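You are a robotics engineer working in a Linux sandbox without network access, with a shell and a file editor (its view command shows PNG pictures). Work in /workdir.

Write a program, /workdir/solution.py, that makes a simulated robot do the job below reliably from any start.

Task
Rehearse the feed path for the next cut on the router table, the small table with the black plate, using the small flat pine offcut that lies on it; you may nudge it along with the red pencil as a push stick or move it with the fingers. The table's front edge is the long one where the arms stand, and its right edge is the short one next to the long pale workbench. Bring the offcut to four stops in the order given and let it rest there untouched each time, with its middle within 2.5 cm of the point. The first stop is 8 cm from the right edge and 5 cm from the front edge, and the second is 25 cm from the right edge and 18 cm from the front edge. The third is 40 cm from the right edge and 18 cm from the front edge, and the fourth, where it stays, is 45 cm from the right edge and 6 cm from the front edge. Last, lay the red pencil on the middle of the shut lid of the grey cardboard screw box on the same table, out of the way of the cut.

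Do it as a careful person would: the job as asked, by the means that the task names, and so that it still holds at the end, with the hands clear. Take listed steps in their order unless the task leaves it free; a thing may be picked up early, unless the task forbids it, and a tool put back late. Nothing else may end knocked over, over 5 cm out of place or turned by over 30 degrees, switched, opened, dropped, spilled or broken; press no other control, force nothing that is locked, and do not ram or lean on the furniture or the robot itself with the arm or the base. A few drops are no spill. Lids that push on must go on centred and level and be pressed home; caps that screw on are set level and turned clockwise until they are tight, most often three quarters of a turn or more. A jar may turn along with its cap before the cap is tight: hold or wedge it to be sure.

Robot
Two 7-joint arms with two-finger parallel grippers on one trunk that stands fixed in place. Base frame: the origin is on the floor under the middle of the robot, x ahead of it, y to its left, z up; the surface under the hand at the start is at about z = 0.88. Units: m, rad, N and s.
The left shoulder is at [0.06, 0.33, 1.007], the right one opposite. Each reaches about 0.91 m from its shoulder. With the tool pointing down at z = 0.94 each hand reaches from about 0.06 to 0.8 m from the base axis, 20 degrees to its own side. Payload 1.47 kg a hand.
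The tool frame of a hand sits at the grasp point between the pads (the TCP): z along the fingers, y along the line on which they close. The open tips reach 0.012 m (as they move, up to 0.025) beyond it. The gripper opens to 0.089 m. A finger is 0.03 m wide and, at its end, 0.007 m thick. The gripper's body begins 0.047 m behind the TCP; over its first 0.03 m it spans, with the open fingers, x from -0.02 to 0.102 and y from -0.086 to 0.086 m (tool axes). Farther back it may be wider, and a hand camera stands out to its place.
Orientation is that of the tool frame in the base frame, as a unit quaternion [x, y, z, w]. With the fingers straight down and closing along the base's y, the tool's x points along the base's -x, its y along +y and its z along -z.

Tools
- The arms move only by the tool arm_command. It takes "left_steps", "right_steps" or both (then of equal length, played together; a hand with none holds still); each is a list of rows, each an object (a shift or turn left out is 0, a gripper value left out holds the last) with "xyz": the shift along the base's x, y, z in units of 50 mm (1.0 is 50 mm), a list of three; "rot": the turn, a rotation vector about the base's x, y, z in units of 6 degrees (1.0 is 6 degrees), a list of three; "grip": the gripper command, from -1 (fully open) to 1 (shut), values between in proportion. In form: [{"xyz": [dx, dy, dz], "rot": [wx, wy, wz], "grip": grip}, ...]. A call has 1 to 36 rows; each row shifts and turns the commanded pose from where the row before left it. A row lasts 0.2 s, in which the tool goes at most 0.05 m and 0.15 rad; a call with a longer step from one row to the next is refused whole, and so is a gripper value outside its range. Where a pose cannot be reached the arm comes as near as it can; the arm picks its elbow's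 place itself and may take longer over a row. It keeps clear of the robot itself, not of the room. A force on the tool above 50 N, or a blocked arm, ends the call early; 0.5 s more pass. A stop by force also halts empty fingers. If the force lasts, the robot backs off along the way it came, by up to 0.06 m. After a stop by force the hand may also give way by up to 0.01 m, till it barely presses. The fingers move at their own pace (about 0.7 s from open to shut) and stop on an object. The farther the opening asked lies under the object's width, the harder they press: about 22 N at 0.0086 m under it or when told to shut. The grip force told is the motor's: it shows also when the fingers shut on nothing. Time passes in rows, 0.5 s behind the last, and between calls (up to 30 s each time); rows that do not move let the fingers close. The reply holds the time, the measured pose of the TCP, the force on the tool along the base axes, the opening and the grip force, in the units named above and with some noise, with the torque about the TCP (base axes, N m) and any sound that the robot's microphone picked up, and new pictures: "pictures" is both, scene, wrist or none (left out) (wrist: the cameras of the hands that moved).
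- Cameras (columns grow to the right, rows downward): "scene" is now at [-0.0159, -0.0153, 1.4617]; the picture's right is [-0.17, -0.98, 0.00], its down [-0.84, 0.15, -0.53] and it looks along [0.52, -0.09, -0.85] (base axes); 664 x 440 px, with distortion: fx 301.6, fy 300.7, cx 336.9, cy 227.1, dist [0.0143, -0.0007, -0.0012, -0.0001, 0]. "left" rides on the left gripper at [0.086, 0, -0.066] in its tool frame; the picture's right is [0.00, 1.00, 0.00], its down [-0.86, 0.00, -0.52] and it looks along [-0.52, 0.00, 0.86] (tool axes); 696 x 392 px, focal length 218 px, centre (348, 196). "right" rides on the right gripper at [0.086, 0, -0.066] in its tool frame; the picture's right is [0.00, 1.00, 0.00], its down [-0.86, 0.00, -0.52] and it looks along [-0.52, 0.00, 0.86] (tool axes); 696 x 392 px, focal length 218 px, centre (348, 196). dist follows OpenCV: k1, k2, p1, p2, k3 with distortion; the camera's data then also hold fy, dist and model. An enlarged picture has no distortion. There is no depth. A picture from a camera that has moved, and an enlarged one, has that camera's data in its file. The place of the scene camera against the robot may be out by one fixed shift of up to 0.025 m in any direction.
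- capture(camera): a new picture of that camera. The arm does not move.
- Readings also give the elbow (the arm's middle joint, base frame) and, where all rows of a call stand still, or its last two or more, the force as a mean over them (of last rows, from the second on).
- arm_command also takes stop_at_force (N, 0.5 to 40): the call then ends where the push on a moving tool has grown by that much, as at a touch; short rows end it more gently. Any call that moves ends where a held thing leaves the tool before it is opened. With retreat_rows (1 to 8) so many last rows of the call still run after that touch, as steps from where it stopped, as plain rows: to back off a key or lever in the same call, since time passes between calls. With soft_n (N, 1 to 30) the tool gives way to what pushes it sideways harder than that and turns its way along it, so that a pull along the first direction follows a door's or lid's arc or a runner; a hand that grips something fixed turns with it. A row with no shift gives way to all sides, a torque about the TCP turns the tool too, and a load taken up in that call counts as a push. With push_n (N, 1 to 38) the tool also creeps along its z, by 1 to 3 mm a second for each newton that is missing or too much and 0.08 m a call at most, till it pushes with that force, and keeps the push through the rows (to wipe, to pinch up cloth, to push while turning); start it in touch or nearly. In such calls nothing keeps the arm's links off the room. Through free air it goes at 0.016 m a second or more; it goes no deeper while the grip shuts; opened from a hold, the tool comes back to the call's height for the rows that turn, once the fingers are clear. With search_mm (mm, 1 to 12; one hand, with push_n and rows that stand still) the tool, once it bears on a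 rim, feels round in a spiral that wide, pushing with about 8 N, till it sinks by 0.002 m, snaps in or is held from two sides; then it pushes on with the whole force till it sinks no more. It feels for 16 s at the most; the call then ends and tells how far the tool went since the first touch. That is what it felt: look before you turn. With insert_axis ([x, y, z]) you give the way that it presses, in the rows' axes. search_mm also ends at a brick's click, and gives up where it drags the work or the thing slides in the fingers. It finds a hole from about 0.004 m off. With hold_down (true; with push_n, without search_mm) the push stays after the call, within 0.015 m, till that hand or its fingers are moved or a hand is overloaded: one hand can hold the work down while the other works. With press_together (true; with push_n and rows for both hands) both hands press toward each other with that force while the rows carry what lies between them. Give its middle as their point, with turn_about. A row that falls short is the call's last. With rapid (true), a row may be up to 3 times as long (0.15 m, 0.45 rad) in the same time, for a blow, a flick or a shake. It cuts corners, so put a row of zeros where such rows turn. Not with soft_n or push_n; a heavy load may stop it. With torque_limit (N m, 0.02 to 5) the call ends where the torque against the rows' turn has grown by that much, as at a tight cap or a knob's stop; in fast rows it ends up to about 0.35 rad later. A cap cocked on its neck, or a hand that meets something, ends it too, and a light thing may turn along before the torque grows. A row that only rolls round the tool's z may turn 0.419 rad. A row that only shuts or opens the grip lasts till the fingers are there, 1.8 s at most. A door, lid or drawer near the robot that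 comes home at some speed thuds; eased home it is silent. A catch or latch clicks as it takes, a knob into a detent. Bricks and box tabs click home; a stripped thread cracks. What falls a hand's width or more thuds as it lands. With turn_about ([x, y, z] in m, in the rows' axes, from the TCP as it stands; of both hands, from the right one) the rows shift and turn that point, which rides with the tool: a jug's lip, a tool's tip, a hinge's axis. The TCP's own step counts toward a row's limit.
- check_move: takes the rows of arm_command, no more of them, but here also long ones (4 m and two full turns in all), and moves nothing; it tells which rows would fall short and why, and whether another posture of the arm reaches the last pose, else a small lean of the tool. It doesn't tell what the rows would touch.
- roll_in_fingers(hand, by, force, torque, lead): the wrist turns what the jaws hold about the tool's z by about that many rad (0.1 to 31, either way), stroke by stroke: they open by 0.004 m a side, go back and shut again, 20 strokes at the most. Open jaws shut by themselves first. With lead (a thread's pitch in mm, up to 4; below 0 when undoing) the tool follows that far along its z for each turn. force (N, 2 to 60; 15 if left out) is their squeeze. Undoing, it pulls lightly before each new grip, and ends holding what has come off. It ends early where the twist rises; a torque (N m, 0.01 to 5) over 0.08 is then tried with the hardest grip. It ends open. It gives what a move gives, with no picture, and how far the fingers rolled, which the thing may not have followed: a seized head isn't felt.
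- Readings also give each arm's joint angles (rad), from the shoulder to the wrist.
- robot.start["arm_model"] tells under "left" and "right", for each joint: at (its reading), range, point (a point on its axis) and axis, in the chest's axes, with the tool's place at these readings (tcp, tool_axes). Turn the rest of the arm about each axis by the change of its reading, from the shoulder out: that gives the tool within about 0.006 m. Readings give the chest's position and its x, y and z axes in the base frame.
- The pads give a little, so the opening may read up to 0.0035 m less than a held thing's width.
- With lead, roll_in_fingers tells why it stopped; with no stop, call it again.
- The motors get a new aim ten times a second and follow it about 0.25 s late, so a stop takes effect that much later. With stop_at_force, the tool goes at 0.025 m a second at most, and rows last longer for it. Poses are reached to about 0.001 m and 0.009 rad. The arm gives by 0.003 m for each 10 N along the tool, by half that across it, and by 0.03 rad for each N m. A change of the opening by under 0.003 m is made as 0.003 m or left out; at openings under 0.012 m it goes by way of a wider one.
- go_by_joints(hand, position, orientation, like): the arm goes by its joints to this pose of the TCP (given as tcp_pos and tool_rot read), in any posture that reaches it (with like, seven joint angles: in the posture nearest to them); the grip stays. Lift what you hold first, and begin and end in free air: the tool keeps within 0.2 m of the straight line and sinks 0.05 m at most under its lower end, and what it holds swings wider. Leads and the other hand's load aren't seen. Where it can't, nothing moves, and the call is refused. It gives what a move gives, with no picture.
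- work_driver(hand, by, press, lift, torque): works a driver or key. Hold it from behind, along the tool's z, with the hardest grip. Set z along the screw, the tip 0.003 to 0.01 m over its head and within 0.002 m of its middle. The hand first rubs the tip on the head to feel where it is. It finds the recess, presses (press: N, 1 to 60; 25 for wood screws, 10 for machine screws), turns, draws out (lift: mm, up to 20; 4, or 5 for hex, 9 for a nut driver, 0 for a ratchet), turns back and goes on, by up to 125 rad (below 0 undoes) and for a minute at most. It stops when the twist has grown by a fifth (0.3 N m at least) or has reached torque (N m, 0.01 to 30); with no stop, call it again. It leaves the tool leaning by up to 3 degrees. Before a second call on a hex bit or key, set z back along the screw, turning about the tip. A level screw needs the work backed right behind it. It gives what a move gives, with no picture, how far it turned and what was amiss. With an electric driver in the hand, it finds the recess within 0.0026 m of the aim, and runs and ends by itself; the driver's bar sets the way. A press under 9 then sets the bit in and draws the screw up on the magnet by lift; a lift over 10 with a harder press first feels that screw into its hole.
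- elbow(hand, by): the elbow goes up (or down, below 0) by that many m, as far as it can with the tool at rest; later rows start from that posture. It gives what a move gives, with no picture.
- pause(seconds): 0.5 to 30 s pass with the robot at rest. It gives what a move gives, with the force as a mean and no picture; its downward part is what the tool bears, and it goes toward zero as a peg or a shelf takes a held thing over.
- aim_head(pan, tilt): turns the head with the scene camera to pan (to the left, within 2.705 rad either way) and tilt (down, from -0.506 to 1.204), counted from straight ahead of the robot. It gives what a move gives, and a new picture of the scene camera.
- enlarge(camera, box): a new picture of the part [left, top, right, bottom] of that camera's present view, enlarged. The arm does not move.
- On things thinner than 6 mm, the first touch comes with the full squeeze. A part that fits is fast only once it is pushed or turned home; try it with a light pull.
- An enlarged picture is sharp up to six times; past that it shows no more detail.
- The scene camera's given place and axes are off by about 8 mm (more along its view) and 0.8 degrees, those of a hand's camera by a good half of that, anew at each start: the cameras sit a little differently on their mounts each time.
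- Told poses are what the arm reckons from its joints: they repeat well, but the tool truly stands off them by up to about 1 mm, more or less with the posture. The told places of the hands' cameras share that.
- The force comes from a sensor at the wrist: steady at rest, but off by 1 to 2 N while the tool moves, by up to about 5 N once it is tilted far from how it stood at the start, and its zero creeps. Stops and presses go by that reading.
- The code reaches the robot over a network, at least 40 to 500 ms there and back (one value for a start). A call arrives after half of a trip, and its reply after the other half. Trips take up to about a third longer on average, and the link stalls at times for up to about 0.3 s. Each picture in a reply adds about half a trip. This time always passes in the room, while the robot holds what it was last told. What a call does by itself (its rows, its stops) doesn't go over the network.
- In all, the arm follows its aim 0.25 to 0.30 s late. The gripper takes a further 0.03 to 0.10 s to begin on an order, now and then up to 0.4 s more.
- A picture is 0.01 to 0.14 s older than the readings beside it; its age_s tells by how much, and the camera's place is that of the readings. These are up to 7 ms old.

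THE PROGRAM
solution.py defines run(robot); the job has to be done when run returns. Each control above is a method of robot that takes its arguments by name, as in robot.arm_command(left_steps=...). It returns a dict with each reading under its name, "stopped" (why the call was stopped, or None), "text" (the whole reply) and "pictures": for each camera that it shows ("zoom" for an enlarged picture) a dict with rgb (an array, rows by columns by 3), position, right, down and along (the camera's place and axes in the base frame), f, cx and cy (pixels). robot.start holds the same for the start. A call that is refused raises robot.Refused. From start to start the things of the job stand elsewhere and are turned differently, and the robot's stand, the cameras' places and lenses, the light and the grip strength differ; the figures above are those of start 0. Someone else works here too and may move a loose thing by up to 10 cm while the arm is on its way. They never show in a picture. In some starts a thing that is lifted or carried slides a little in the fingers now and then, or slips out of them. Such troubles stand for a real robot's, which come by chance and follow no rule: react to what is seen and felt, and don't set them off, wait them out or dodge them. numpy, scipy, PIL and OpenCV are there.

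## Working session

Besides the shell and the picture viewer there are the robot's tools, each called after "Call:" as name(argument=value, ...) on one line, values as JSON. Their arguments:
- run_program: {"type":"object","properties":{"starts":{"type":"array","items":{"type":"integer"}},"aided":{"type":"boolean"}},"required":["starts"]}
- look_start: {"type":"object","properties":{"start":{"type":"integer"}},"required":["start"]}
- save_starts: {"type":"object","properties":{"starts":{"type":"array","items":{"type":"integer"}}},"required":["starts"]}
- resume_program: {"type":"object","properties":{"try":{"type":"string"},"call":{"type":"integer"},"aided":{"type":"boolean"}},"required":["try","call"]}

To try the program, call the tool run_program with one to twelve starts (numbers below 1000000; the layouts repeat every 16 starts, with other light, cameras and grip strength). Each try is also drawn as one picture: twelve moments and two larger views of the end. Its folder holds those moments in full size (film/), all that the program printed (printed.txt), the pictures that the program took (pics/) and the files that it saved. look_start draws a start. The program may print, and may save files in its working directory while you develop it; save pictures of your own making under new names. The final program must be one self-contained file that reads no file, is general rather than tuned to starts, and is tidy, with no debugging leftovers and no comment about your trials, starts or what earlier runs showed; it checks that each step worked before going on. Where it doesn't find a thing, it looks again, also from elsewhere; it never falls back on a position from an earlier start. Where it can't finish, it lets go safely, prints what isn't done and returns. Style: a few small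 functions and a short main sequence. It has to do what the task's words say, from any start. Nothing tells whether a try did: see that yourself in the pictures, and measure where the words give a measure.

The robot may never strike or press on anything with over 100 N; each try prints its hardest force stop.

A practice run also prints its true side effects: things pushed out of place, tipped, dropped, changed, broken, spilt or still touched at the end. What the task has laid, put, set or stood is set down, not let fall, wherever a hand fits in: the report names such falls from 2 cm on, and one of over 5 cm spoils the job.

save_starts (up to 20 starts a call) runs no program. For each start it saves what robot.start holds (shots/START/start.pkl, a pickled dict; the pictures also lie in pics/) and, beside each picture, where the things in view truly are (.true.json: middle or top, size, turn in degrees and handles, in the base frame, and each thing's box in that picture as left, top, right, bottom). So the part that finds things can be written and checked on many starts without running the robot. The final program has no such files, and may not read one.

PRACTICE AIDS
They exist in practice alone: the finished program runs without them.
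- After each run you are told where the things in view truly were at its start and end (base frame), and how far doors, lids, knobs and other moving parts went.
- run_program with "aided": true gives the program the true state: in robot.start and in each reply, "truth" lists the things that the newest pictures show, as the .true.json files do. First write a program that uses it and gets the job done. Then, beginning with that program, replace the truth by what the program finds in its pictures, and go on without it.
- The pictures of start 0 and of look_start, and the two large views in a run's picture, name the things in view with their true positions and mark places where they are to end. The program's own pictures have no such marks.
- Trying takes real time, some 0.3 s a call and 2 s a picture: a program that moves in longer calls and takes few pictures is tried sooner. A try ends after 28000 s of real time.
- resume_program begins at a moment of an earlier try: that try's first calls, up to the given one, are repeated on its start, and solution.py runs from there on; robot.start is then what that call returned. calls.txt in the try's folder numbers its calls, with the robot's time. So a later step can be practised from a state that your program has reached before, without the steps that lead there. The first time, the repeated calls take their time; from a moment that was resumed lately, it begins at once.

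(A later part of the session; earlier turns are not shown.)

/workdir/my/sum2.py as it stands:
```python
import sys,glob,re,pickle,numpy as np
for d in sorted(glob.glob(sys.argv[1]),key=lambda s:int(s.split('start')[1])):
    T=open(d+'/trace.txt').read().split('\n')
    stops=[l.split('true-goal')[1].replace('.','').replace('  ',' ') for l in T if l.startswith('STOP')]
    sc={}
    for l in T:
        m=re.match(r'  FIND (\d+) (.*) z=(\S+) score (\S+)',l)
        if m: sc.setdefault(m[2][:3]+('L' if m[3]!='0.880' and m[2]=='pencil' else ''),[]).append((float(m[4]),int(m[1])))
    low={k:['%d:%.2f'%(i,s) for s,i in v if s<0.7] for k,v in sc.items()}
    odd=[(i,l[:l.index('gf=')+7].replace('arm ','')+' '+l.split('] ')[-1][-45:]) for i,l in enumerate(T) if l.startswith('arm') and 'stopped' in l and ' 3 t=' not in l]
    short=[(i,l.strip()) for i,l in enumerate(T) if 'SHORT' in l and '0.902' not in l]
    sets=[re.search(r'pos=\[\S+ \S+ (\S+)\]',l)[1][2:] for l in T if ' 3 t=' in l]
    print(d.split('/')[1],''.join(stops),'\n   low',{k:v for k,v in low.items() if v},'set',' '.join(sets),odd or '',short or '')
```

Call:
run_program(starts=[24,25,26,27,29,30,31,44], aided=true)

```text
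start 24: the program ran to its end; ended at 268 s after 161 calls; force stops 0; side effects: none; picture: runs/009_start24/film.png
truly, at the start (base frame, m): pine scrap middle [0.46, 0.137, 0.889], turned 5.0 degrees; router table front edge top [0.25, 0.05, 0.88], turned -90.0 degrees; black insert plate top [0.4, 0.05, 0.88], turned -90.0 degrees; router table top top [0.4, 0.05, 0.88], turned -90.0 degrees; pencil middle [0.477, -0.018, 0.884], turned -88.0 degrees; screw box lid middle [0.601, -0.239, 0.945], turned to -0.0 degrees (shut 0.0, open 150.0); cream driver bit middle [0.557, 0.183, 0.909], turned to -0.0 degrees (shut 0.0, open 360.0); screw box middle [0.592, -0.238, 0.912], turned -96.0 degrees; cream driver trigger middle [0.61, 0.235, 0.911], slid to -0.0 (shut 0.0, open 0.008); impact driver middle [0.633, 0.248, 0.915], turned -85.0 degrees; five amp hour battery middle [0.616, 0.36, 0.917], turned -85.0 degrees
truly, at the end (base frame, m): pine scrap middle [0.265, 0.149, 0.889], turned 90.0 degrees; router table front edge top [0.25, 0.05, 0.88], turned -90.0 degrees; black insert plate top [0.4, 0.05, 0.88], turned -90.0 degrees; router table top top [0.4, 0.05, 0.88], turned -90.0 degrees; pencil middle [0.604, -0.232, 0.95], turned -96.0 degrees; screw box lid middle [0.601, -0.239, 0.945], turned to -0.0 degrees (shut 0.0, open 150.0); thick pine board middle [0.39, -0.61, 0.897], turned -87.0 degrees; five amp hour battery middle [0.616, 0.36, 0.917], turned -85.0 degrees; grey rag middle [0.617, -0.567, 0.908], its own corners [[0.582, -0.505, 0.885], [0.681, -0.577, 0.887], [0.522, -0.68, 0.915], [0.654, -0.543, 0.944]], 20% lying open; screw box middle [0.592, -0.238, 0.912], turned -96.0 degrees; cream driver trigger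 middle [0.61, 0.235, 0.911], slid to -0.0 (shut 0.0, open 0.008); cream driver bit middle [0.557, 0.183, 0.909], turned to -0.0 degrees (shut 0.0, open 360.0); router speed dial middle [0.636, -0.71, 0.97], turned to 120.0 degrees (shut 0.0, open 240.0); trim router middle [0.637, -0.75, 1.024], turned 180.0 degrees; impact driver middle [0.633, 0.248, 0.915], turned -85.0 degrees; router switch middle [0.599, -0.75, 0.964], slid to -0.0 (shut 0.0, open 0.009)
truly, parts that move: screw box lid turns from 0 (shut) to 150 (open) degrees: -0 at the start, -0 to -0 on the way, -0 at the end; cream driver bit turns from 0 (shut) to 360 (open) degrees: -0 at the start, -0 to -0 on the way, -0 at the end; cream driver trigger slides from 0 (shut) to 8 (open) mm: -0 at the start, -0 to -0 on the way, -0 at the end; router speed dial turns from 0 (shut) to 240 (open) degrees: 120 at the start, 120 to 120 on the way, 120 at the end; router switch slides from 0 (shut) to 9 (open) mm: -0 at the start, -0 to -0 on the way, -0 at the end; cream driver direction switch slides from -4 (shut) to 4 (open) mm: -4 at the start, -4 to -4 on the way, -4 at the end; left side plate screw slides from 0 (shut) to 8 (open) mm: -0 at the start, -0 to -0 on the way, -0 at the end; back left middle plate screw slides from 0 (shut) to 8 (open) mm: -0 at the start, -0 to -0 on the way, -0 at the end
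stop 1: 8.1 cm from the right edge, 5.1 cm from the front edge
stop 2: 25.2 cm from the right edge, 18.0 cm from the front edge
stop 3: 38.9 cm from the right edge, 18.4 cm from the front edge
stop 4: 45.1 cm from the right edge, 5.9 cm from the front edge

start 25: the program ran to its end; ended at 273 s after 161 calls; force stops 0; side effects: none; picture: runs/009_start25/film.png
truly, at the start (base frame, m): pine scrap middle [0.403, -0.083, 0.889], turned -90.0 degrees; router table front edge top [0.3, 0.05, 0.88], turned -90.0 degrees; black insert plate top [0.45, 0.05, 0.88], turned -90.0 degrees; router table top top [0.45, 0.05, 0.88], turned -90.0 degrees; pencil middle [0.339, -0.221, 0.884], turned -19.0 degrees; screw box lid middle [0.651, -0.239, 0.945], turned to -0.0 degrees (shut 0.0, open 150.0); front left middle plate screw middle [0.388, 0.099, 0.873], slid to -0.0 (shut 0.0, open 0.008); front right middle plate screw middle [0.387, 0.003, 0.873], slid to -0.0 (shut 0.0, open 0.008); screw box middle [0.642, -0.238, 0.912], turned -96.0 degrees; cream driver bit middle [0.607, 0.183, 0.909], turned to -0.0 degrees (shut 0.0, open 360.0); thick pine board middle [0.44, -0.61, 0.897], turned -87.0 degrees; cream driver trigger middle [0.66, 0.235, 0.911], slid to -0.0 (shut 0.0, open 0.008); impact driver middle [0.683, 0.248, 0.915], turned -85.0 degrees
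truly, at the end (base frame, m): pine scrap middle [0.314, 0.148, 0.889], turned -90.0 degrees; router table front edge top [0.3, 0.05, 0.88], turned -90.0 degrees; black insert plate top [0.45, 0.05, 0.88], turned -90.0 degrees; router table top top [0.45, 0.05, 0.88], turned -90.0 degrees; pencil middle [0.649, -0.244, 0.95], turned 84.0 degrees; screw box lid middle [0.651, -0.239, 0.945], turned to -0.0 degrees (shut 0.0, open 150.0); thick pine board middle [0.44, -0.61, 0.897], turned -87.0 degrees; five amp hour battery middle [0.666, 0.36, 0.917], turned -85.0 degrees; grey rag middle [0.667, -0.567, 0.908], its own corners [[0.632, -0.505, 0.885], [0.731, -0.577, 0.887], [0.572, -0.68, 0.915], [0.704, -0.543, 0.944]], 20% lying open
truly, parts that move: screw box lid turns from 0 (shut) to 150 (open) degrees: -0 at the start, -0 to -0 on the way, -0 at the end; front left middle plate screw slides from 0 (shut) to 8 (open) mm: -0 at the start, -0 to -0 on the way, -0 at the end; front right middle plate screw slides from 0 (shut) to 8 (open) mm: -0 at the start, -0 to -0 on the way, -0 at the end; cream driver bit turns from 0 (shut) to 360 (open) degrees: -0 at the start, -0 to -0 on the way, -0 at the end; cream driver trigger slides from 0 (shut) to 8 (open) mm: -0 at the start, -0 to -0 on the way, -0 at the end; right side plate screw slides from 0 (shut) to 8 (open) mm: -0 at the start, -0 to -0 on the way, -0 at the end; back right corner plate screw slides from 0 (shut) to 8 (open) mm: -0 at the start, -0 to -0 on the way, -0 at the end; back right middle plate screw slides from 0 (shut) to 8 (open) mm: -0 at the start, -0 to -0 on the way, -0 at the end
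stop 1: 7.9 cm from the right edge, 4.9 cm from the front edge
stop 2: 24.9 cm from the right edge, 18.0 cm from the front edge
stop 3: 40.3 cm from the right edge, 18.0 cm from the front edge
stop 4: 45.1 cm from the right edge, 5.9 cm from the front edge

start 26: the program ran to its end; ended at 320 s after 161 calls; force stops 0; side effects: none; picture: runs/009_start26/film.png
truly, at the start (base frame, m): pine scrap middle [0.506, 0.12, 0.889], turned 88.0 degrees; router table front edge top [0.25, 0.05, 0.88], turned -90.0 degrees; black insert plate top [0.4, 0.05, 0.88], turned -90.0 degrees; router table top top [0.4, 0.05, 0.88], turned -90.0 degrees; pencil middle [0.31, -0.197, 0.884], turned -53.0 degrees; screw box lid middle [0.601, -0.239, 0.945], turned to -0.0 degrees (shut 0.0, open 150.0); cream driver bit middle [0.557, 0.183, 0.909], turned to -0.0 degrees (shut 0.0, open 360.0); screw box middle [0.592, -0.238, 0.912], turned -96.0 degrees; cream driver trigger middle [0.61, 0.235, 0.911], slid to -0.0 (shut 0.0, open 0.008); impact driver middle [0.633, 0.248, 0.915], turned -85.0 degrees
truly, at the end (base frame, m): pine scrap middle [0.266, 0.151, 0.889], turned 90.0 degrees; router table front edge top [0.25, 0.05, 0.88], turned -90.0 degrees; black insert plate top [0.4, 0.05, 0.88], turned -90.0 degrees; router table top top [0.4, 0.05, 0.88], turned -90.0 degrees; pencil middle [0.604, -0.234, 0.95], turned -96.0 degrees; screw box lid middle [0.601, -0.239, 0.945], turned to -0.0 degrees (shut 0.0, open 150.0); thick pine board middle [0.39, -0.61, 0.897], turned -87.0 degrees; five amp hour battery middle [0.616, 0.36, 0.917], turned -85.0 degrees; grey rag middle [0.617, -0.567, 0.908], its own corners [[0.582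, -0.505, 0.885], [0.681, -0.577, 0.887], [0.522, -0.68, 0.915], [0.654, -0.543, 0.944]], 20% lying open; screw box middle [0.592, -0.238, 0.912], turned -96.0 degrees; cream driver trigger middle [0.61, 0.235, 0.911], slid to -0.0 (shut 0.0, open 0.008); cream driver bit middle [0.557, 0.183, 0.909], turned to -0.0 degrees (shut 0.0, open 360.0); router speed dial middle [0.636, -0.71, 0.97], turned to 120.0 degrees (shut 0.0, open 240.0); trim router middle [0.637, -0.75, 1.024], turned 180.0 degrees; impact driver middle [0.633, 0.248, 0.915], turned -85.0 degrees; router switch middle [0.599, -0.75, 0.964], slid to -0.0 (shut 0.0, open 0.009)
truly, parts that move: screw box lid turns from 0 (shut) to 150 (open) degrees: -0 at the start, -0 to -0 on the way, -0 at the end; cream driver bit turns from 0 (shut) to 360 (open) degrees: -0 at the start, -0 to -0 on the way, -0 at the end; cream driver trigger slides from 0 (shut) to 8 (open) mm: -0 at the start, -0 to -0 on the way, -0 at the end; chamfer bit turns from 0 (shut) to 360 (open) degrees: -0 at the start, -0 to -0 on the way, -0 at the end; router speed dial turns from 0 (shut) to 240 (open) degrees: 120 at the start, 120 to 120 on the way, 120 at the end; router switch slides from 0 (shut) to 9 (open) mm: -0 at the start, -0 to -0 on the way, -0 at the end; back right middle plate screw slides from 0 (shut) to 8 (open) mm: -0 at the start, -0 to -0 on the way, -0 at the end; cream driver direction switch slides from -4 (shut) to 4 (open) mm: -4 at the start, -4 to -4 on the way, -4 at the end
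stop 1: 8.1 cm from the right edge, 5.1 cm from the front edge
stop 2: 25.1 cm from the right edge, 18.0 cm from the front edge
stop 3: 39.9 cm from the right edge, 17.9 cm from the front edge
stop 4: 45.4 cm from the right edge, 6.0 cm from the front edge

start 27: the program ran to its end; ended at 334 s after 180 calls; force stops 0; side effects: none; picture: runs/009_start27/film.png
truly, at the start (base frame, m): pine scrap middle [0.328, 0.011, 0.889], turned -93.0 degrees; router table front edge top [0.3, 0.05, 0.88], turned -90.0 degrees; black insert plate top [0.45, 0.05, 0.88], turned -90.0 degrees; router table top top [0.45, 0.05, 0.88], turned -90.0 degrees; pencil middle [0.351, -0.186, 0.884], turned 100.0 degrees; screw box lid middle [0.651, -0.239, 0.945], turned to -0.0 degrees (shut 0.0, open 150.0); cream driver bit middle [0.607, 0.183, 0.909], turned to -0.0 degrees (shut 0.0, open 360.0); cream driver trigger middle [0.66, 0.235, 0.911], slid to -0.0 (shut 0.0, open 0.008); screw box middle [0.642, -0.238, 0.912], turned -96.0 degrees; impact driver middle [0.683, 0.248, 0.915], turned -85.0 degrees
truly, at the end (base frame, m): pine scrap middle [0.316, 0.15, 0.889], turned -90.0 degrees; router table front edge top [0.3, 0.05, 0.88], turned -90.0 degrees; black insert plate top [0.45, 0.05, 0.88], turned -90.0 degrees; router table top top [0.45, 0.05, 0.88], turned -90.0 degrees; pencil middle [0.653, -0.244, 0.95], turned 84.0 degrees; screw box lid middle [0.651, -0.239, 0.945], turned to -0.0 degrees (shut 0.0, open 150.0); thick pine board middle [0.44, -0.61, 0.897], turned -87.0 degrees; five amp hour battery middle [0.666, 0.36, 0.917], turned -85.0 degrees; grey rag middle [0.667, -0.567, 0.908], its own corners [[0.632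, -0.505, 0.885], [0.731, -0.577, 0.887], [0.572, -0.68, 0.915], [0.704, -0.543, 0.944]], 20% lying open
truly, parts that move: screw box lid turns from 0 (shut) to 150 (open) degrees: -0 at the start, -0 to -0 on the way, -0 at the end; cream driver bit turns from 0 (shut) to 360 (open) degrees: -0 at the start, -0 to -0 on the way, -0 at the end; cream driver trigger slides from 0 (shut) to 8 (open) mm: -0 at the start, -0 to -0 on the way, -0 at the end; chamfer bit turns from 0 (shut) to 360 (open) degrees: -0 at the start, -0 to -0 on the way, -0 at the end; front right corner plate screw slides from 0 (shut) to 8 (open) mm: -0 at the start, -0 to -0 on the way, -0 at the end; right side plate screw slides from 0 (shut) to 8 (open) mm: -0 at the start, -0 to -0 on the way, -0 at the end; back right corner plate screw slides from 0 (shut) to 8 (open) mm: -0 at the start, -0 to -0 on the way, -0 at the end; front right middle plate screw slides from 0 (shut) to 8 (open) mm: -0 at the start, -0 to -0 on the way, -0 at the end
stop 1: 7.9 cm from the right edge, 5.1 cm from the front edge
stop 2: 25.0 cm from the right edge, 18.2 cm from the front edge
stop 3: 40.1 cm from the right edge, 18.1 cm from the front edge
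stop 4: 45.2 cm from the right edge, 6.1 cm from the front edge

start 29: the program ran to its end; ended at 299 s after 167 calls; force stops 0; side effects: none; picture: runs/009_start29/film.png
truly, at the start (base frame, m): pine scrap middle [0.468, 0.084, 0.889], turned -173.0 degrees; router table front edge top [0.35, 0.05, 0.88], turned -90.0 degrees; black insert plate top [0.5, 0.05, 0.88], turned -90.0 degrees; router table top top [0.5, 0.05, 0.88], turned -90.0 degrees; pencil middle [0.423, -0.204, 0.884], turned 70.0 degrees; screw box lid middle [0.701, -0.239, 0.945], turned to -0.0 degrees (shut 0.0, open 150.0); cream driver bit middle [0.657, 0.183, 0.909], turned to -0.0 degrees (shut 0.0, open 360.0); screw box middle [0.692, -0.238, 0.912], turned -96.0 degrees; cream driver trigger middle [0.71, 0.235, 0.911], slid to -0.0 (shut 0.0, open 0.008); impact driver middle [0.733, 0.247, 0.915], turned -85.0 degrees
truly, at the end (base frame, m): pine scrap middle [0.364, 0.15, 0.889], turned -90.0 degrees; router table front edge top [0.35, 0.05, 0.88], turned -90.0 degrees; black insert plate top [0.5, 0.05, 0.88], turned -90.0 degrees; router table top top [0.5, 0.05, 0.88], turned -90.0 degrees; pencil middle [0.699, -0.241, 0.95], turned 84.0 degrees; screw box lid middle [0.701, -0.239, 0.945], turned to -0.0 degrees (shut 0.0, open 150.0); thick pine board middle [0.49, -0.61, 0.897], turned -87.0 degrees
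truly, parts that move: screw box lid turns from 0 (shut) to 150 (open) degrees: -0 at the start, -0 to -0 on the way, -0 at the end; cream driver bit turns from 0 (shut) to 360 (open) degrees: -0 at the start, -0 to -0 on the way, -0 at the end; cream driver trigger slides from 0 (shut) to 8 (open) mm: -0 at the start, -0 to -0 on the way, -0 at the end; back right middle plate screw slides from 0 (shut) to 8 (open) mm: -0 at the start, -0 to -0 on the way, -0 at the end; front right corner plate screw slides from 0 (shut) to 8 (open) mm: -0 at the start, -0 to -0 on the way, -0 at the end; front right middle plate screw slides from 0 (shut) to 8 (open) mm: -0 at the start, -0 to -0 on the way, -0 at the end; front left corner plate screw slides from 0 (shut) to 8 (open) mm: -0 at the start, -0 to -0 on the way, -0 at the end; left side plate screw slides from 0 (shut) to 8 (open) mm: -0 at the start, -0 to -0 on the way, -0 at the end
stop 1: 8.3 cm from the right edge, 5.1 cm from the front edge
stop 2: 25.0 cm from the right edge, 18.2 cm from the front edge
stop 3: 40.3 cm from the right edge, 18.0 cm from the front edge
stop 4: 45.4 cm from the right edge, 5.9 cm from the front edge

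start 30: the program ran to its end; ended at 289 s after 150 calls; force stops 0; side effects: none; picture: runs/009_start30/film.png
truly, at the start (base frame, m): pine scrap middle [0.498, -0.124, 0.889], turned -87.0 degrees; router table front edge top [0.25, 0.0, 0.88], turned -90.0 degrees; black insert plate top [0.4, 0.0, 0.88], turned -90.0 degrees; router table top top [0.4, 0.0, 0.88], turned -90.0 degrees; pencil middle [0.375, -0.324, 0.884], turned 169.0 degrees; screw box lid middle [0.601, -0.289, 0.945], turned to -0.0 degrees (shut 0.0, open 150.0); cream driver bit middle [0.557, 0.133, 0.909], turned to -0.0 degrees (shut 0.0, open 360.0); front left middle plate screw middle [0.338, 0.049, 0.873], slid to -0.0 (shut 0.0, open 0.008); front right middle plate screw middle [0.337, -0.047, 0.873], slid to -0.0 (shut 0.0, open 0.008); front right corner plate screw middle [0.337, -0.143, 0.873], slid to -0.0 (shut 0.0, open 0.008); front left corner plate screw middle [0.338, 0.145, 0.873], slid to -0.0 (shut 0.0, open 0.008); cream driver trigger middle [0.61, 0.185, 0.911], slid to -0.0 (shut 0.0, open 0.008); screw box middle [0.592, -0.288, 0.912], turned -96.0 degrees; impact driver middle [0.633, 0.198, 0.915], turned -85.0 degrees; five amp hour battery middle [0.616, 0.31, 0.917], turned -85.0 degrees; thick pine board middle [0.39, -0.66, 0.897], turned -87.0 degrees
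truly, at the end (base frame, m): pine scrap middle [0.266, 0.099, 0.889], turned -90.0 degrees; router table front edge top [0.25, 0.0, 0.88], turned -90.0 degrees; black insert plate top [0.4, 0.0, 0.88], turned -90.0 degrees; router table top top [0.4, 0.0, 0.88], turned -90.0 degrees; pencil middle [0.601, -0.284, 0.95], turned -96.0 degrees; screw box lid middle [0.601, -0.289, 0.945], turned to -0.0 degrees (shut 0.0, open 150.0); thick pine board middle [0.39, -0.66, 0.897], turned -87.0 degrees; five amp hour battery middle [0.616, 0.31, 0.917], turned -85.0 degrees; screw box middle [0.592, -0.288, 0.912], turned -96.0 degrees; grey rag middle [0.617, -0.617, 0.908], its own corners [[0.582, -0.555, 0.885], [0.681, -0.627, 0.887], [0.522, -0.73, 0.915], [0.654, -0.593, 0.944]], 20% lying open; front left corner plate screw middle [0.338, 0.145, 0.873], slid to -0.0 (shut 0.0, open 0.008); front right corner plate screw middle [0.337, -0.143, 0.873], slid to -0.0 (shut 0.0, open 0.008)
truly, parts that move: screw box lid turns from 0 (shut) to 150 (open) degrees: -0 at the start, -0 to -0 on the way, -0 at the end; cream driver bit turns from 0 (shut) to 360 (open) degrees: -0 at the start, -0 to -0 on the way, -0 at the end; front left middle plate screw slides from 0 (shut) to 8 (open) mm: -0 at the start, -0 to -0 on the way, -0 at the end; front right middle plate screw slides from 0 (shut) to 8 (open) mm: -0 at the start, -0 to -0 on the way, -0 at the end; front right corner plate screw slides from 0 (shut) to 8 (open) mm: -0 at the start, -0 to -0 on the way, -0 at the end; front left corner plate screw slides from 0 (shut) to 8 (open) mm: -0 at the start, -0 to -0 on the way, -0 at the end; cream driver trigger slides from 0 (shut) to 8 (open) mm: -0 at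 the start, -0 to -0 on the way, -0 at the end; right side plate screw slides from 0 (shut) to 8 (open) mm: -0 at the start, -0 to -0 on the way, -0 at the end
stop 1: 7.9 cm from the right edge, 5.1 cm from the front edge
stop 2: 25.0 cm from the right edge, 18.2 cm from the front edge
stop 3: 39.9 cm from the right edge, 18.1 cm from the front edge
stop 4: 45.1 cm from the right edge, 6.1 cm from the front edge

start 31: the program ran to its end; ended at 292 s after 176 calls; force stops 0; side effects: none; picture: runs/009_start31/film.png
truly, at the start (base frame, m): pine scrap middle [0.492, -0.07, 0.889], turned 83.0 degrees; router table front edge top [0.25, 0.05, 0.88], turned -90.0 degrees; black insert plate top [0.4, 0.05, 0.88], turned -90.0 degrees; router table top top [0.4, 0.05, 0.88], turned -90.0 degrees; pencil middle [0.305, -0.08, 0.884], turned -92.0 degrees; screw box lid middle [0.601, -0.239, 0.945], turned to -0.0 degrees (shut 0.0, open 150.0); front left middle plate screw middle [0.338, 0.099, 0.873], slid to -0.0 (shut 0.0, open 0.008); front right middle plate screw middle [0.337, 0.003, 0.873], slid to -0.0 (shut 0.0, open 0.008); front left corner plate screw middle [0.338, 0.195, 0.873], slid to -0.0 (shut 0.0, open 0.008); front right corner plate screw middle [0.337, -0.093, 0.873], slid to -0.0 (shut 0.0, open 0.008); cream driver bit middle [0.557, 0.183, 0.909], turned to -0.0 degrees (shut 0.0, open 360.0); screw box middle [0.592, -0.238, 0.912], turned -96.0 degrees; cream driver trigger middle [0.61, 0.235, 0.911], slid to -0.0 (shut 0.0, open 0.008); impact driver middle [0.633, 0.248, 0.915], turned -85.0 degrees; thick pine board middle [0.39, -0.61, 0.897], turned -87.0 degrees; five amp hour battery middle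 [0.616, 0.36, 0.917], turned -85.0 degrees
truly, at the end (base frame, m): pine scrap middle [0.266, 0.148, 0.889], turned 90.0 degrees; router table front edge top [0.25, 0.05, 0.88], turned -90.0 degrees; black insert plate top [0.4, 0.05, 0.88], turned -90.0 degrees; router table top top [0.4, 0.05, 0.88], turned -90.0 degrees; pencil middle [0.602, -0.233, 0.95], turned -96.0 degrees; screw box lid middle [0.601, -0.239, 0.945], turned to -0.0 degrees (shut 0.0, open 150.0); thick pine board middle [0.39, -0.61, 0.897], turned -87.0 degrees; five amp hour battery middle [0.616, 0.36, 0.917], turned -85.0 degrees; grey rag middle [0.617, -0.567, 0.908], its own corners [[0.582, -0.505, 0.885], [0.681, -0.577, 0.887], [0.522, -0.68, 0.915], [0.654, -0.543, 0.944]], 20% lying open; front left corner plate screw middle [0.338, 0.195, 0.873], slid to -0.0 (shut 0.0, open 0.008); screw box middle [0.592, -0.238, 0.912], turned -96.0 degrees; cream driver trigger middle [0.61, 0.235, 0.911], slid to -0.0 (shut 0.0, open 0.008); cream driver bit middle [0.557, 0.183, 0.909], turned to -0.0 degrees (shut 0.0, open 360.0); router speed dial middle [0.636, -0.71, 0.97], turned to 120.0 degrees (shut 0.0, open 240.0); trim router middle [0.637, -0.75, 1.024], turned 180.0 degrees; impact driver middle [0.633, 0.248, 0.915], turned -85.0 degrees
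truly, parts that move: screw box lid turns from 0 (shut) to 150 (open) degrees: -0 at the start, -0 to -0 on the way, -0 at the end; front left middle plate screw slides from 0 (shut) to 8 (open) mm: -0 at the start, -0 to -0 on the way, -0 at the end; front right middle plate screw slides from 0 (shut) to 8 (open) mm: -0 at the start, -0 to -0 on the way, -0 at the end; front left corner plate screw slides from 0 (shut) to 8 (open) mm: -0 at the start, -0 to -0 on the way, -0 at the end; front right corner plate screw slides from 0 (shut) to 8 (open) mm: -0 at the start, -0 to -0 on the way, -0 at the end; cream driver bit turns from 0 (shut) to 360 (open) degrees: -0 at the start, -0 to -0 on the way, -0 at the end; cream driver trigger slides from 0 (shut) to 8 (open) mm: -0 at the start, -0 to -0 on the way, -0 at the end; router speed dial turns from 0 (shut) to 240 (open) degrees: 120 at the start, 120 to 120 on the way, 120 at the end
stop 1: 8.0 cm from the right edge, 5.0 cm from the front edge
stop 2: 24.9 cm from the right edge, 17.8 cm from the front edge
stop 3: 40.1 cm from the right edge, 18.0 cm from the front edge
stop 4: 45.1 cm from the right edge, 6.1 cm from the front edge

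start 44: the program ran to its end; ended at 290 s after 170 calls; force stops 0; side effects: none; picture: runs/009_start44/film.png
truly, at the start (base frame, m): pine scrap middle [0.545, 0.178, 0.889], turned 7.0 degrees; router table front edge top [0.3, 0.05, 0.88], turned -90.0 degrees; black insert plate top [0.45, 0.05, 0.88], turned -90.0 degrees; router table top top [0.45, 0.05, 0.88], turned -90.0 degrees; pencil middle [0.437, -0.202, 0.884], turned -171.0 degrees; screw box lid middle [0.651, -0.239, 0.945], turned to -0.0 degrees (shut 0.0, open 150.0); felt waxing block middle [0.46, 0.85, 0.881], turned -78.0 degrees; screw box middle [0.642, -0.238, 0.912], turned -96.0 degrees; oak shelf board middle [0.28, 0.88, 0.87], turned -87.0 degrees; wax tin lid middle [0.57, 0.87, 0.9], turned 0.0 degrees; five amp hour battery middle [0.666, 0.36, 0.917], turned -85.0 degrees; wax tin middle [0.57, 0.87, 0.878], turned 0.0 degrees; filler spreader middle [0.47, 0.951, 0.869], turned -10.0 degrees
truly, at the end (base frame, m): pine scrap middle [0.316, 0.15, 0.889], turned 90.0 degrees; router table front edge top [0.3, 0.05, 0.88], turned -90.0 degrees; black insert plate top [0.45, 0.05, 0.88], turned -90.0 degrees; router table top top [0.45, 0.05, 0.88], turned -90.0 degrees; pencil middle [0.653, -0.233, 0.95], turned -97.0 degrees; screw box lid middle [0.651, -0.239, 0.945], turned to -0.0 degrees (shut 0.0, open 150.0); thick pine board middle [0.44, -0.61, 0.897], turned -87.0 degrees; five amp hour battery middle [0.666, 0.36, 0.917], turned -85.0 degrees; left side plate screw middle [0.499, 0.194, 0.873], slid to -0.0 (shut 0.0, open 0.008); grey rag middle [0.667, -0.567, 0.908], its own corners [[0.632, -0.505, 0.885], [0.731, -0.577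, 0.887], [0.572, -0.68, 0.915], [0.704, -0.543, 0.944]], 20% lying open
truly, parts that move: screw box lid turns from 0 (shut) to 150 (open) degrees: -0 at the start, -0 to -0 on the way, -0 at the end; cream driver bit turns from 0 (shut) to 360 (open) degrees: -0 at the start, -0 to -0 on the way, -0 at the end; front right corner plate screw slides from 0 (shut) to 8 (open) mm: -0 at the start, -0 to -0 on the way, -0 at the end; right side plate screw slides from 0 (shut) to 8 (open) mm: -0 at the start, -0 to -0 on the way, -0 at the end; front right middle plate screw slides from 0 (shut) to 8 (open) mm: -0 at the start, -0 to -0 on the way, -0 at the end; front left middle plate screw slides from 0 (shut) to 8 (open) mm: -0 at the start, -0 to -0 on the way, -0 at the end; cream driver trigger slides from 0 (shut) to 8 (open) mm: -0 at the start, -0 to -0 on the way, -0 at the end; cream driver direction switch slides from -4 (shut) to 4 (open) mm: -4 at the start, -4 to -4 on the way, -4 at the end
stop 1: 7.9 cm from the right edge, 4.8 cm from the front edge
stop 2: 25.3 cm from the right edge, 17.8 cm from the front edge
stop 3: 40.3 cm from the right edge, 17.9 cm from the front edge
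stop 4: 45.2 cm from the right edge, 6.1 cm from the front edge
```

```bash
cd /workdir; python3 my/sum2.py 'runs/009*'; grep -n -B22 -A12 'STOP (0.18, 0.4)' runs/009_start24/trace.txt | cut -c1-130
```

```text
009_start24  [-3 -1] [-4 -0] [ 0 -16] [-5 -1] [-5 -1] 
   low {'scr': ['30:0.67', '36:0.69'], 'penL': ['32:0.39']} set 905 9063 9066 9732 [(43, 'r n=11  t=85.1 pos=[0.3153, -0.1442, 0.9222] w=0.0000 gf=20.6 l; the commanded pose is now the measured one'), (61, 'r n=7  t=111.7 pos=[0.3872, -0.0505, 0.9229] w=0.0000 gf=21.9 l; the commanded pose is now the measured one'), (101, 'r n=8  t=171.5 pos=[0.3872, 0.0861, 0.9229] w=0.0000 gf=21.6 l; the commanded pose is now the measured one')] [(44, 'SHORT of [ 0.385 -0.052] 0.920'), (102, 'SHORT of [0.385 0.098] 0.920')]
009_start25  [-6 -3] [-7 -4] [-7 -1] [-6 -2] [-6 -2] 
   low {'off': ['14:0.05'], 'scr': ['30:0.50'], 'penL': ['33:0.39']} set 9066 9174 9058 9163 9072 9719  
009_start26  [-4 -1] [-3 -2] [-4 -2] [-4 1] [-4 1] 
   low {'pen': ['5:0.59'], 'scr': ['30:0.55'], 'penL': ['33:0.36']} set 9064 906 9072 9063 9061 9713  
009_start27  [-4 -3] [-4 -3] [-4 -2] [-4 -0] [-4 -0] 
   low {'scr': ['26:0.53', '43:0.65'], 'penL': ['29:0.32', '34:0.34', '39:0.33']} set 9053 9066 9057 9063 9064 9714 [(134, 'r n=1  t=252.7 pos=[0.5246, -0.0424, 0.9375] w=0.0000 gf=22.4 l; the commanded pose is now the measured one')] 
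009_start29  [-4 1] [-5 -3] [-6 -1] [-6 -0] [-6 -0] 
   low {'scr': ['30:0.54'], 'penL': ['33:0.34']} set 9072 9067 9064 907 9065 9729 [(21, 'r n=11  t=50.2 pos=[0.5285, -0.0883, 0.9202] w=0.0000 gf=21.0 l; the commanded pose is now the measured one')] [(22, 'SHORT of [ 0.574 -0.039] 0.920')]
009_start30  [-4 -4] [-3 -3] [-4 -3] [-4 -1] [-4 -1] 
   low {'scr': ['26:0.53', '33:0.69'], 'penL': ['29:0.35']} set 9059 9061 9069 9067 9054 972  
009_start31  [-5 -3] [-5 -2] [-4 -1] [-4 -2] [-4 -2] 
   low {'scr': ['34:0.67', '40:0.66'], 'penL': ['36:0.36']} set 9062 9065 9057 9051 9148 9712 [(32, 'r n=12  t=68.3 pos=[0.2755, -0.2045, 0.9223] w=0.0000 gf=22.3 l; the commanded pose is now the measured one')] [(33, 'SHORT of [ 0.255 -0.223] 0.920')]
009_start44  [-6 -3] [-5 -0] [-5 -0] [-4 -0] [-4 -0] 
   low {'scr': ['31:0.57'], 'penL': ['34:0.36']} set 9058 906 9053 9061 9053 9713  
87-  FIND 19 offcut z=0.880 score 0.74 at [ 0.385 -0.05 ] yaw -90 err [-1.  0.]
88-STOP (0.18, 0.25) true-goal [-4. -0.]
89-arm r n=1  t=151.8 pos=[0.3365, -0.0693, 1.2001] w=0.0888 gf=0.0 F=[0.0, 1.4, 0.5] q=[-0.349, -0.707, 0.724, 1.831, 0.351, 1.57
90-  FIND 20 offcut z=0.880 score 0.74 at [ 0.386 -0.05 ] yaw -90 err [0. 0.]
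91-  FIND 21 pencil z=0.880 score 0.83 at [ 0.477 -0.022] yaw -88 err [ 0. -4.]
92-arm r n=14  t=157.8 pos=[0.3847, -0.0496, 0.9904] w=0.0888 gf=0.0 F=[0.5, 0.4, -0.1] q=[-0.037, -0.19, 0.7, 2.126, 0.136, 1.173
93-  FIND 22 offcut z=0.880 score 0.82 at [ 0.386 -0.051] yaw -90 err [ 0. -1.]
94-arm r n=1  t=159.4 pos=[0.3852, -0.0491, 0.9899] w=0.0800 gf=0.0 F=[0.3, 0.3, -0.4] q=[-0.037, -0.19, 0.7, 2.128, 0.136, 1.169,
95-arm r n=2 5 t=162.3 pos=[0.3858, -0.051, 0.935] w=0.0800 gf=0.0 F=[0.5, 0.2, 0.0] q=[-0.031, -0.131, 0.719, 2.246, 0.101, 0.997
96-  FIND 23 offcut z=0.880 score 0.81 at [ 0.387 -0.051] yaw -90 err [ 1. -1.]
97-arm r n=8 5 t=164.9 pos=[0.3864, -0.0511, 0.9059] w=0.0800 gf=0.1 F=[0.2, 0.4, -0.1] q=[-0.03, -0.079, 0.728, 2.292, 0.063, 0.9
98-arm r n=1  t=166.7 pos=[0.3864, -0.0512, 0.9059] w=0.0499 gf=27.8 F=[0.1, 0.2, -0.3] q=[-0.03, -0.079, 0.728, 2.292, 0.063, 0.9
99-arm r n=1  t=167.5 pos=[0.3851, -0.0511, 0.9098] w=0.0499 gf=28.1 F=[0.5, 0.1, -0.8] q=[-0.028, -0.086, 0.726, 2.285, 0.075, 0.
100-arm r n=1  t=168.3 pos=[0.386, -0.05, 0.9111] w=0.0499 gf=27.5 F=[-0.1, -0.1, -0.5] q=[-0.028, -0.087, 0.728, 2.283, 0.07, 0.9
101-arm r n=1  t=169.2 pos=[0.3864, -0.0509, 0.9201] w=0.0499 gf=27.7 F=[0.2, 0.3, -0.5] q=[-0.026, -0.106, 0.721, 2.271, 0.084, 0
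102-arm r n=8  t=171.5 pos=[0.3872, 0.0861, 0.9229] w=0.0000 gf=21.6 F=[0.2, 0.3, -0.5] q=[0.173, 0.332, 0.813, 1.866, -0.271, 1.0
103-  SHORT of [0.385 0.098] 0.920
104-arm r n=1  t=172.4 pos=[0.3866, 0.0854, 0.9532] w=0.0000 gf=21.5 F=[0.4, 0.2, -0.2] q=[0.162, 0.286, 0.827, 1.827, -0.237, 1.1
105-arm r n=2  t=173.4 pos=[0.3863, 0.0866, 1.0082] w=0.0000 gf=21.7 F=[0.5, 0.2, -0.3] q=[0.162, 0.248, 0.84, 1.707, -0.195, 1.26
106-arm r n=1  t=174.8 pos=[0.3866, 0.0865, 1.0078] w=0.0888 gf=0.1 F=[0.4, 0.6, -0.5] q=[0.162, 0.253, 0.838, 1.702, -0.194, 1.27
107-arm r n=14  t=178.3 pos=[0.3358, -0.0691, 1.1997] w=0.0888 gf=0.0 F=[0.2, 0.9, 0.6] q=[-0.148, -0.616, 0.651, 1.848, 0.227, 1.
108-  FIND 24 offcut z=0.880 score 0.76 at [0.389 0.087] yaw -90 err [-1.  3.]
109:STOP (0.18, 0.4) true-goal [  0. -16.]
110-arm r n=1  t=182.9 pos=[0.3357, -0.069, 1.1998] w=0.0888 gf=0.1 F=[-0.1, 1.0, 0.4] q=[-0.148, -0.614, 0.651, 1.847, 0.227, 1.5
111-  FIND 25 offcut z=0.880 score 0.75 at [0.389 0.087] yaw 90 err [-1.  3.]
112-  FIND 26 pencil z=0.880 score 0.83 at [ 0.477 -0.022] yaw -88 err [ 0. -4.]
113-arm r n=14  t=188.6 pos=[0.389, 0.0884, 0.9903] w=0.0888 gf=0.0 F=[-0.1, 0.1, -0.2] q=[0.173, 0.265, 0.824, 1.737, -0.204, 1.2
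114-  FIND 27 offcut z=0.880 score 0.82 at [0.39  0.083] yaw -90 err [ 0. -1.]
115-arm r n=1  t=190.2 pos=[0.3891, 0.0877, 0.99] w=0.0800 gf=0.0 F=[0.0, 0.2, -0.3] q=[0.171, 0.264, 0.824, 1.74, -0.204, 1.22, -
116-arm r n=2 5 t=193.0 pos=[0.3898, 0.0833, 0.9345] w=0.0800 gf=0.0 F=[0.0, 0.3, 0.0] q=[0.182, 0.307, 0.798, 1.854, -0.251, 1.08
117-  FIND 28 offcut z=0.880 score 0.82 at [0.391 0.083] yaw -90 err [ 1. -1.]
118-arm r n=8 5 t=195.6 pos=[0.3903, 0.0835, 0.9067] w=0.0800 gf=0.1 F=[0.3, -0.1, -0.4] q=[0.166, 0.36, 0.813, 1.885, -0.3, 1.028
119-arm r n=1  t=197.4 pos=[0.3902, 0.0836, 0.9066] w=0.0504 gf=27.9 F=[0.1, -0.1, -0.4] q=[0.166, 0.36, 0.813, 1.887, -0.3, 1.026
120-arm r n=1  t=198.2 pos=[0.39, 0.0826, 0.9093] w=0.0504 gf=27.6 F=[-0.1, 0.0, -0.9] q=[0.162, 0.353, 0.817, 1.885, -0.293, 1.03
121-arm r n=1  t=199.1 pos=[0.3901, 0.0838, 0.9106] w=0.0504 gf=28.0 F=[-0.1, 0.2, -0.7] q=[0.166, 0.349, 0.815, 1.887, -0.298, 1.
```

View /workdir/runs/009_start24/film.png

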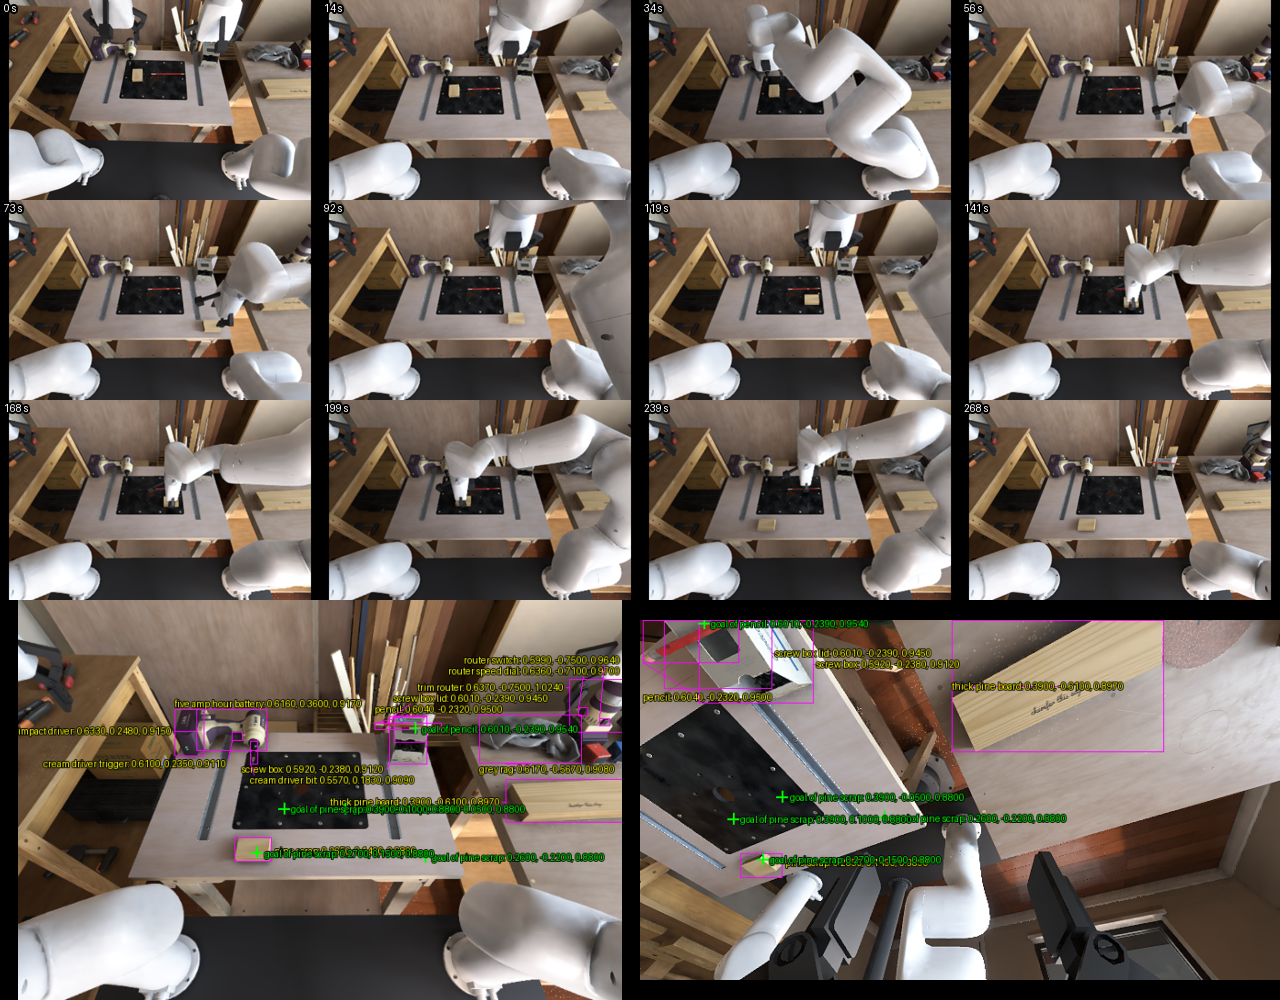

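```bash
cd /workdir && cat > my/gaps.py <<'E'
import glob,pickle,sys,numpy as np
close={'offcut':[],'pencil':[]}; lid=[]
for d in sorted(glob.glob('runs/00[89]*')):
    L=pickle.load(open(d+'/finds.pkl','rb'))
    for a,b in zip(L,L[1:]):
        if a[0]==b[0] and a[0] in close and b[1]['position'][2]<1.01 and a[1]['position'][2]<1.1:
            close[a[0]].append(round(1000*np.linalg.norm(a[3]['xy']-b[3]['xy'])))
        if a[0]=='screw box' and b[0]=='pencil' and b[3]['score']>.58 and b[3]['z']>.9: lid.append((round(1000*np.linalg.norm(a[3]['xy']-b[3]['xy'])),round(float(a[3]['score']),2),round(float(b[3]['score']),2)))
for k,v in close.items(): print(k,sorted(v))
print(sorted(lid))
E
python3 my/gaps.py; ls runs/009_start24; cat runs/009_start24/printed.txt
```

```text
offcut [0, 0, 0, 0, 0, 0, 0, 0, 0, 0, 0, 0, 0, 0, 0, 0, 0, 0, 0, 0, 0, 0, 0, 0, 0, 0, 0, 0, 0, 0, 0, 0, 0, 0, 0, 0, 0, 1, 1, 1, 1, 1, 1, 1, 1, 1, 1, 1, 1, 1, 1, 1, 1, 1, 1, 1, 1, 1, 1, 1, 1, 1, 1, 1, 1, 1, 1, 2, 34]
pencil [0, 0, 0, 0, 0, 0, 0, 0, 0, 0, 0, 0, 0, 1, 1, 1, 1, 1, 1, 1, 1, 1, 1, 1, 1, 1, 2, 2, 3, 6, 11, 42, 42, 43, 46, 48]
[(0, 0.66, 0.89), (0, 0.69, 0.93), (1, 0.7, 0.91), (1, 0.71, 0.92), (1, 0.72, 0.9), (2, 0.65, 0.91), (2, 0.69, 0.87), (2, 0.69, 0.9), (2, 0.71, 0.91), (3, 0.67, 0.9), (3, 0.67, 0.9), (3, 0.7, 0.91), (3, 0.71, 0.89), (3, 0.72, 0.91), (3, 0.73, 0.92), (3, 0.73, 0.92)]
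calls.txt
film
film.png
finds.pkl
pics
printed.txt
solution.py
trace.txt
stop 1: 8.1 cm from the right edge, 5.1 cm from the front edge
stop 2: 25.2 cm from the right edge, 18.0 cm from the front edge
stop 3: 38.9 cm from the right edge, 18.4 cm from the front edge
stop 4: 45.1 cm from the right edge, 5.9 cm from the front edge
```

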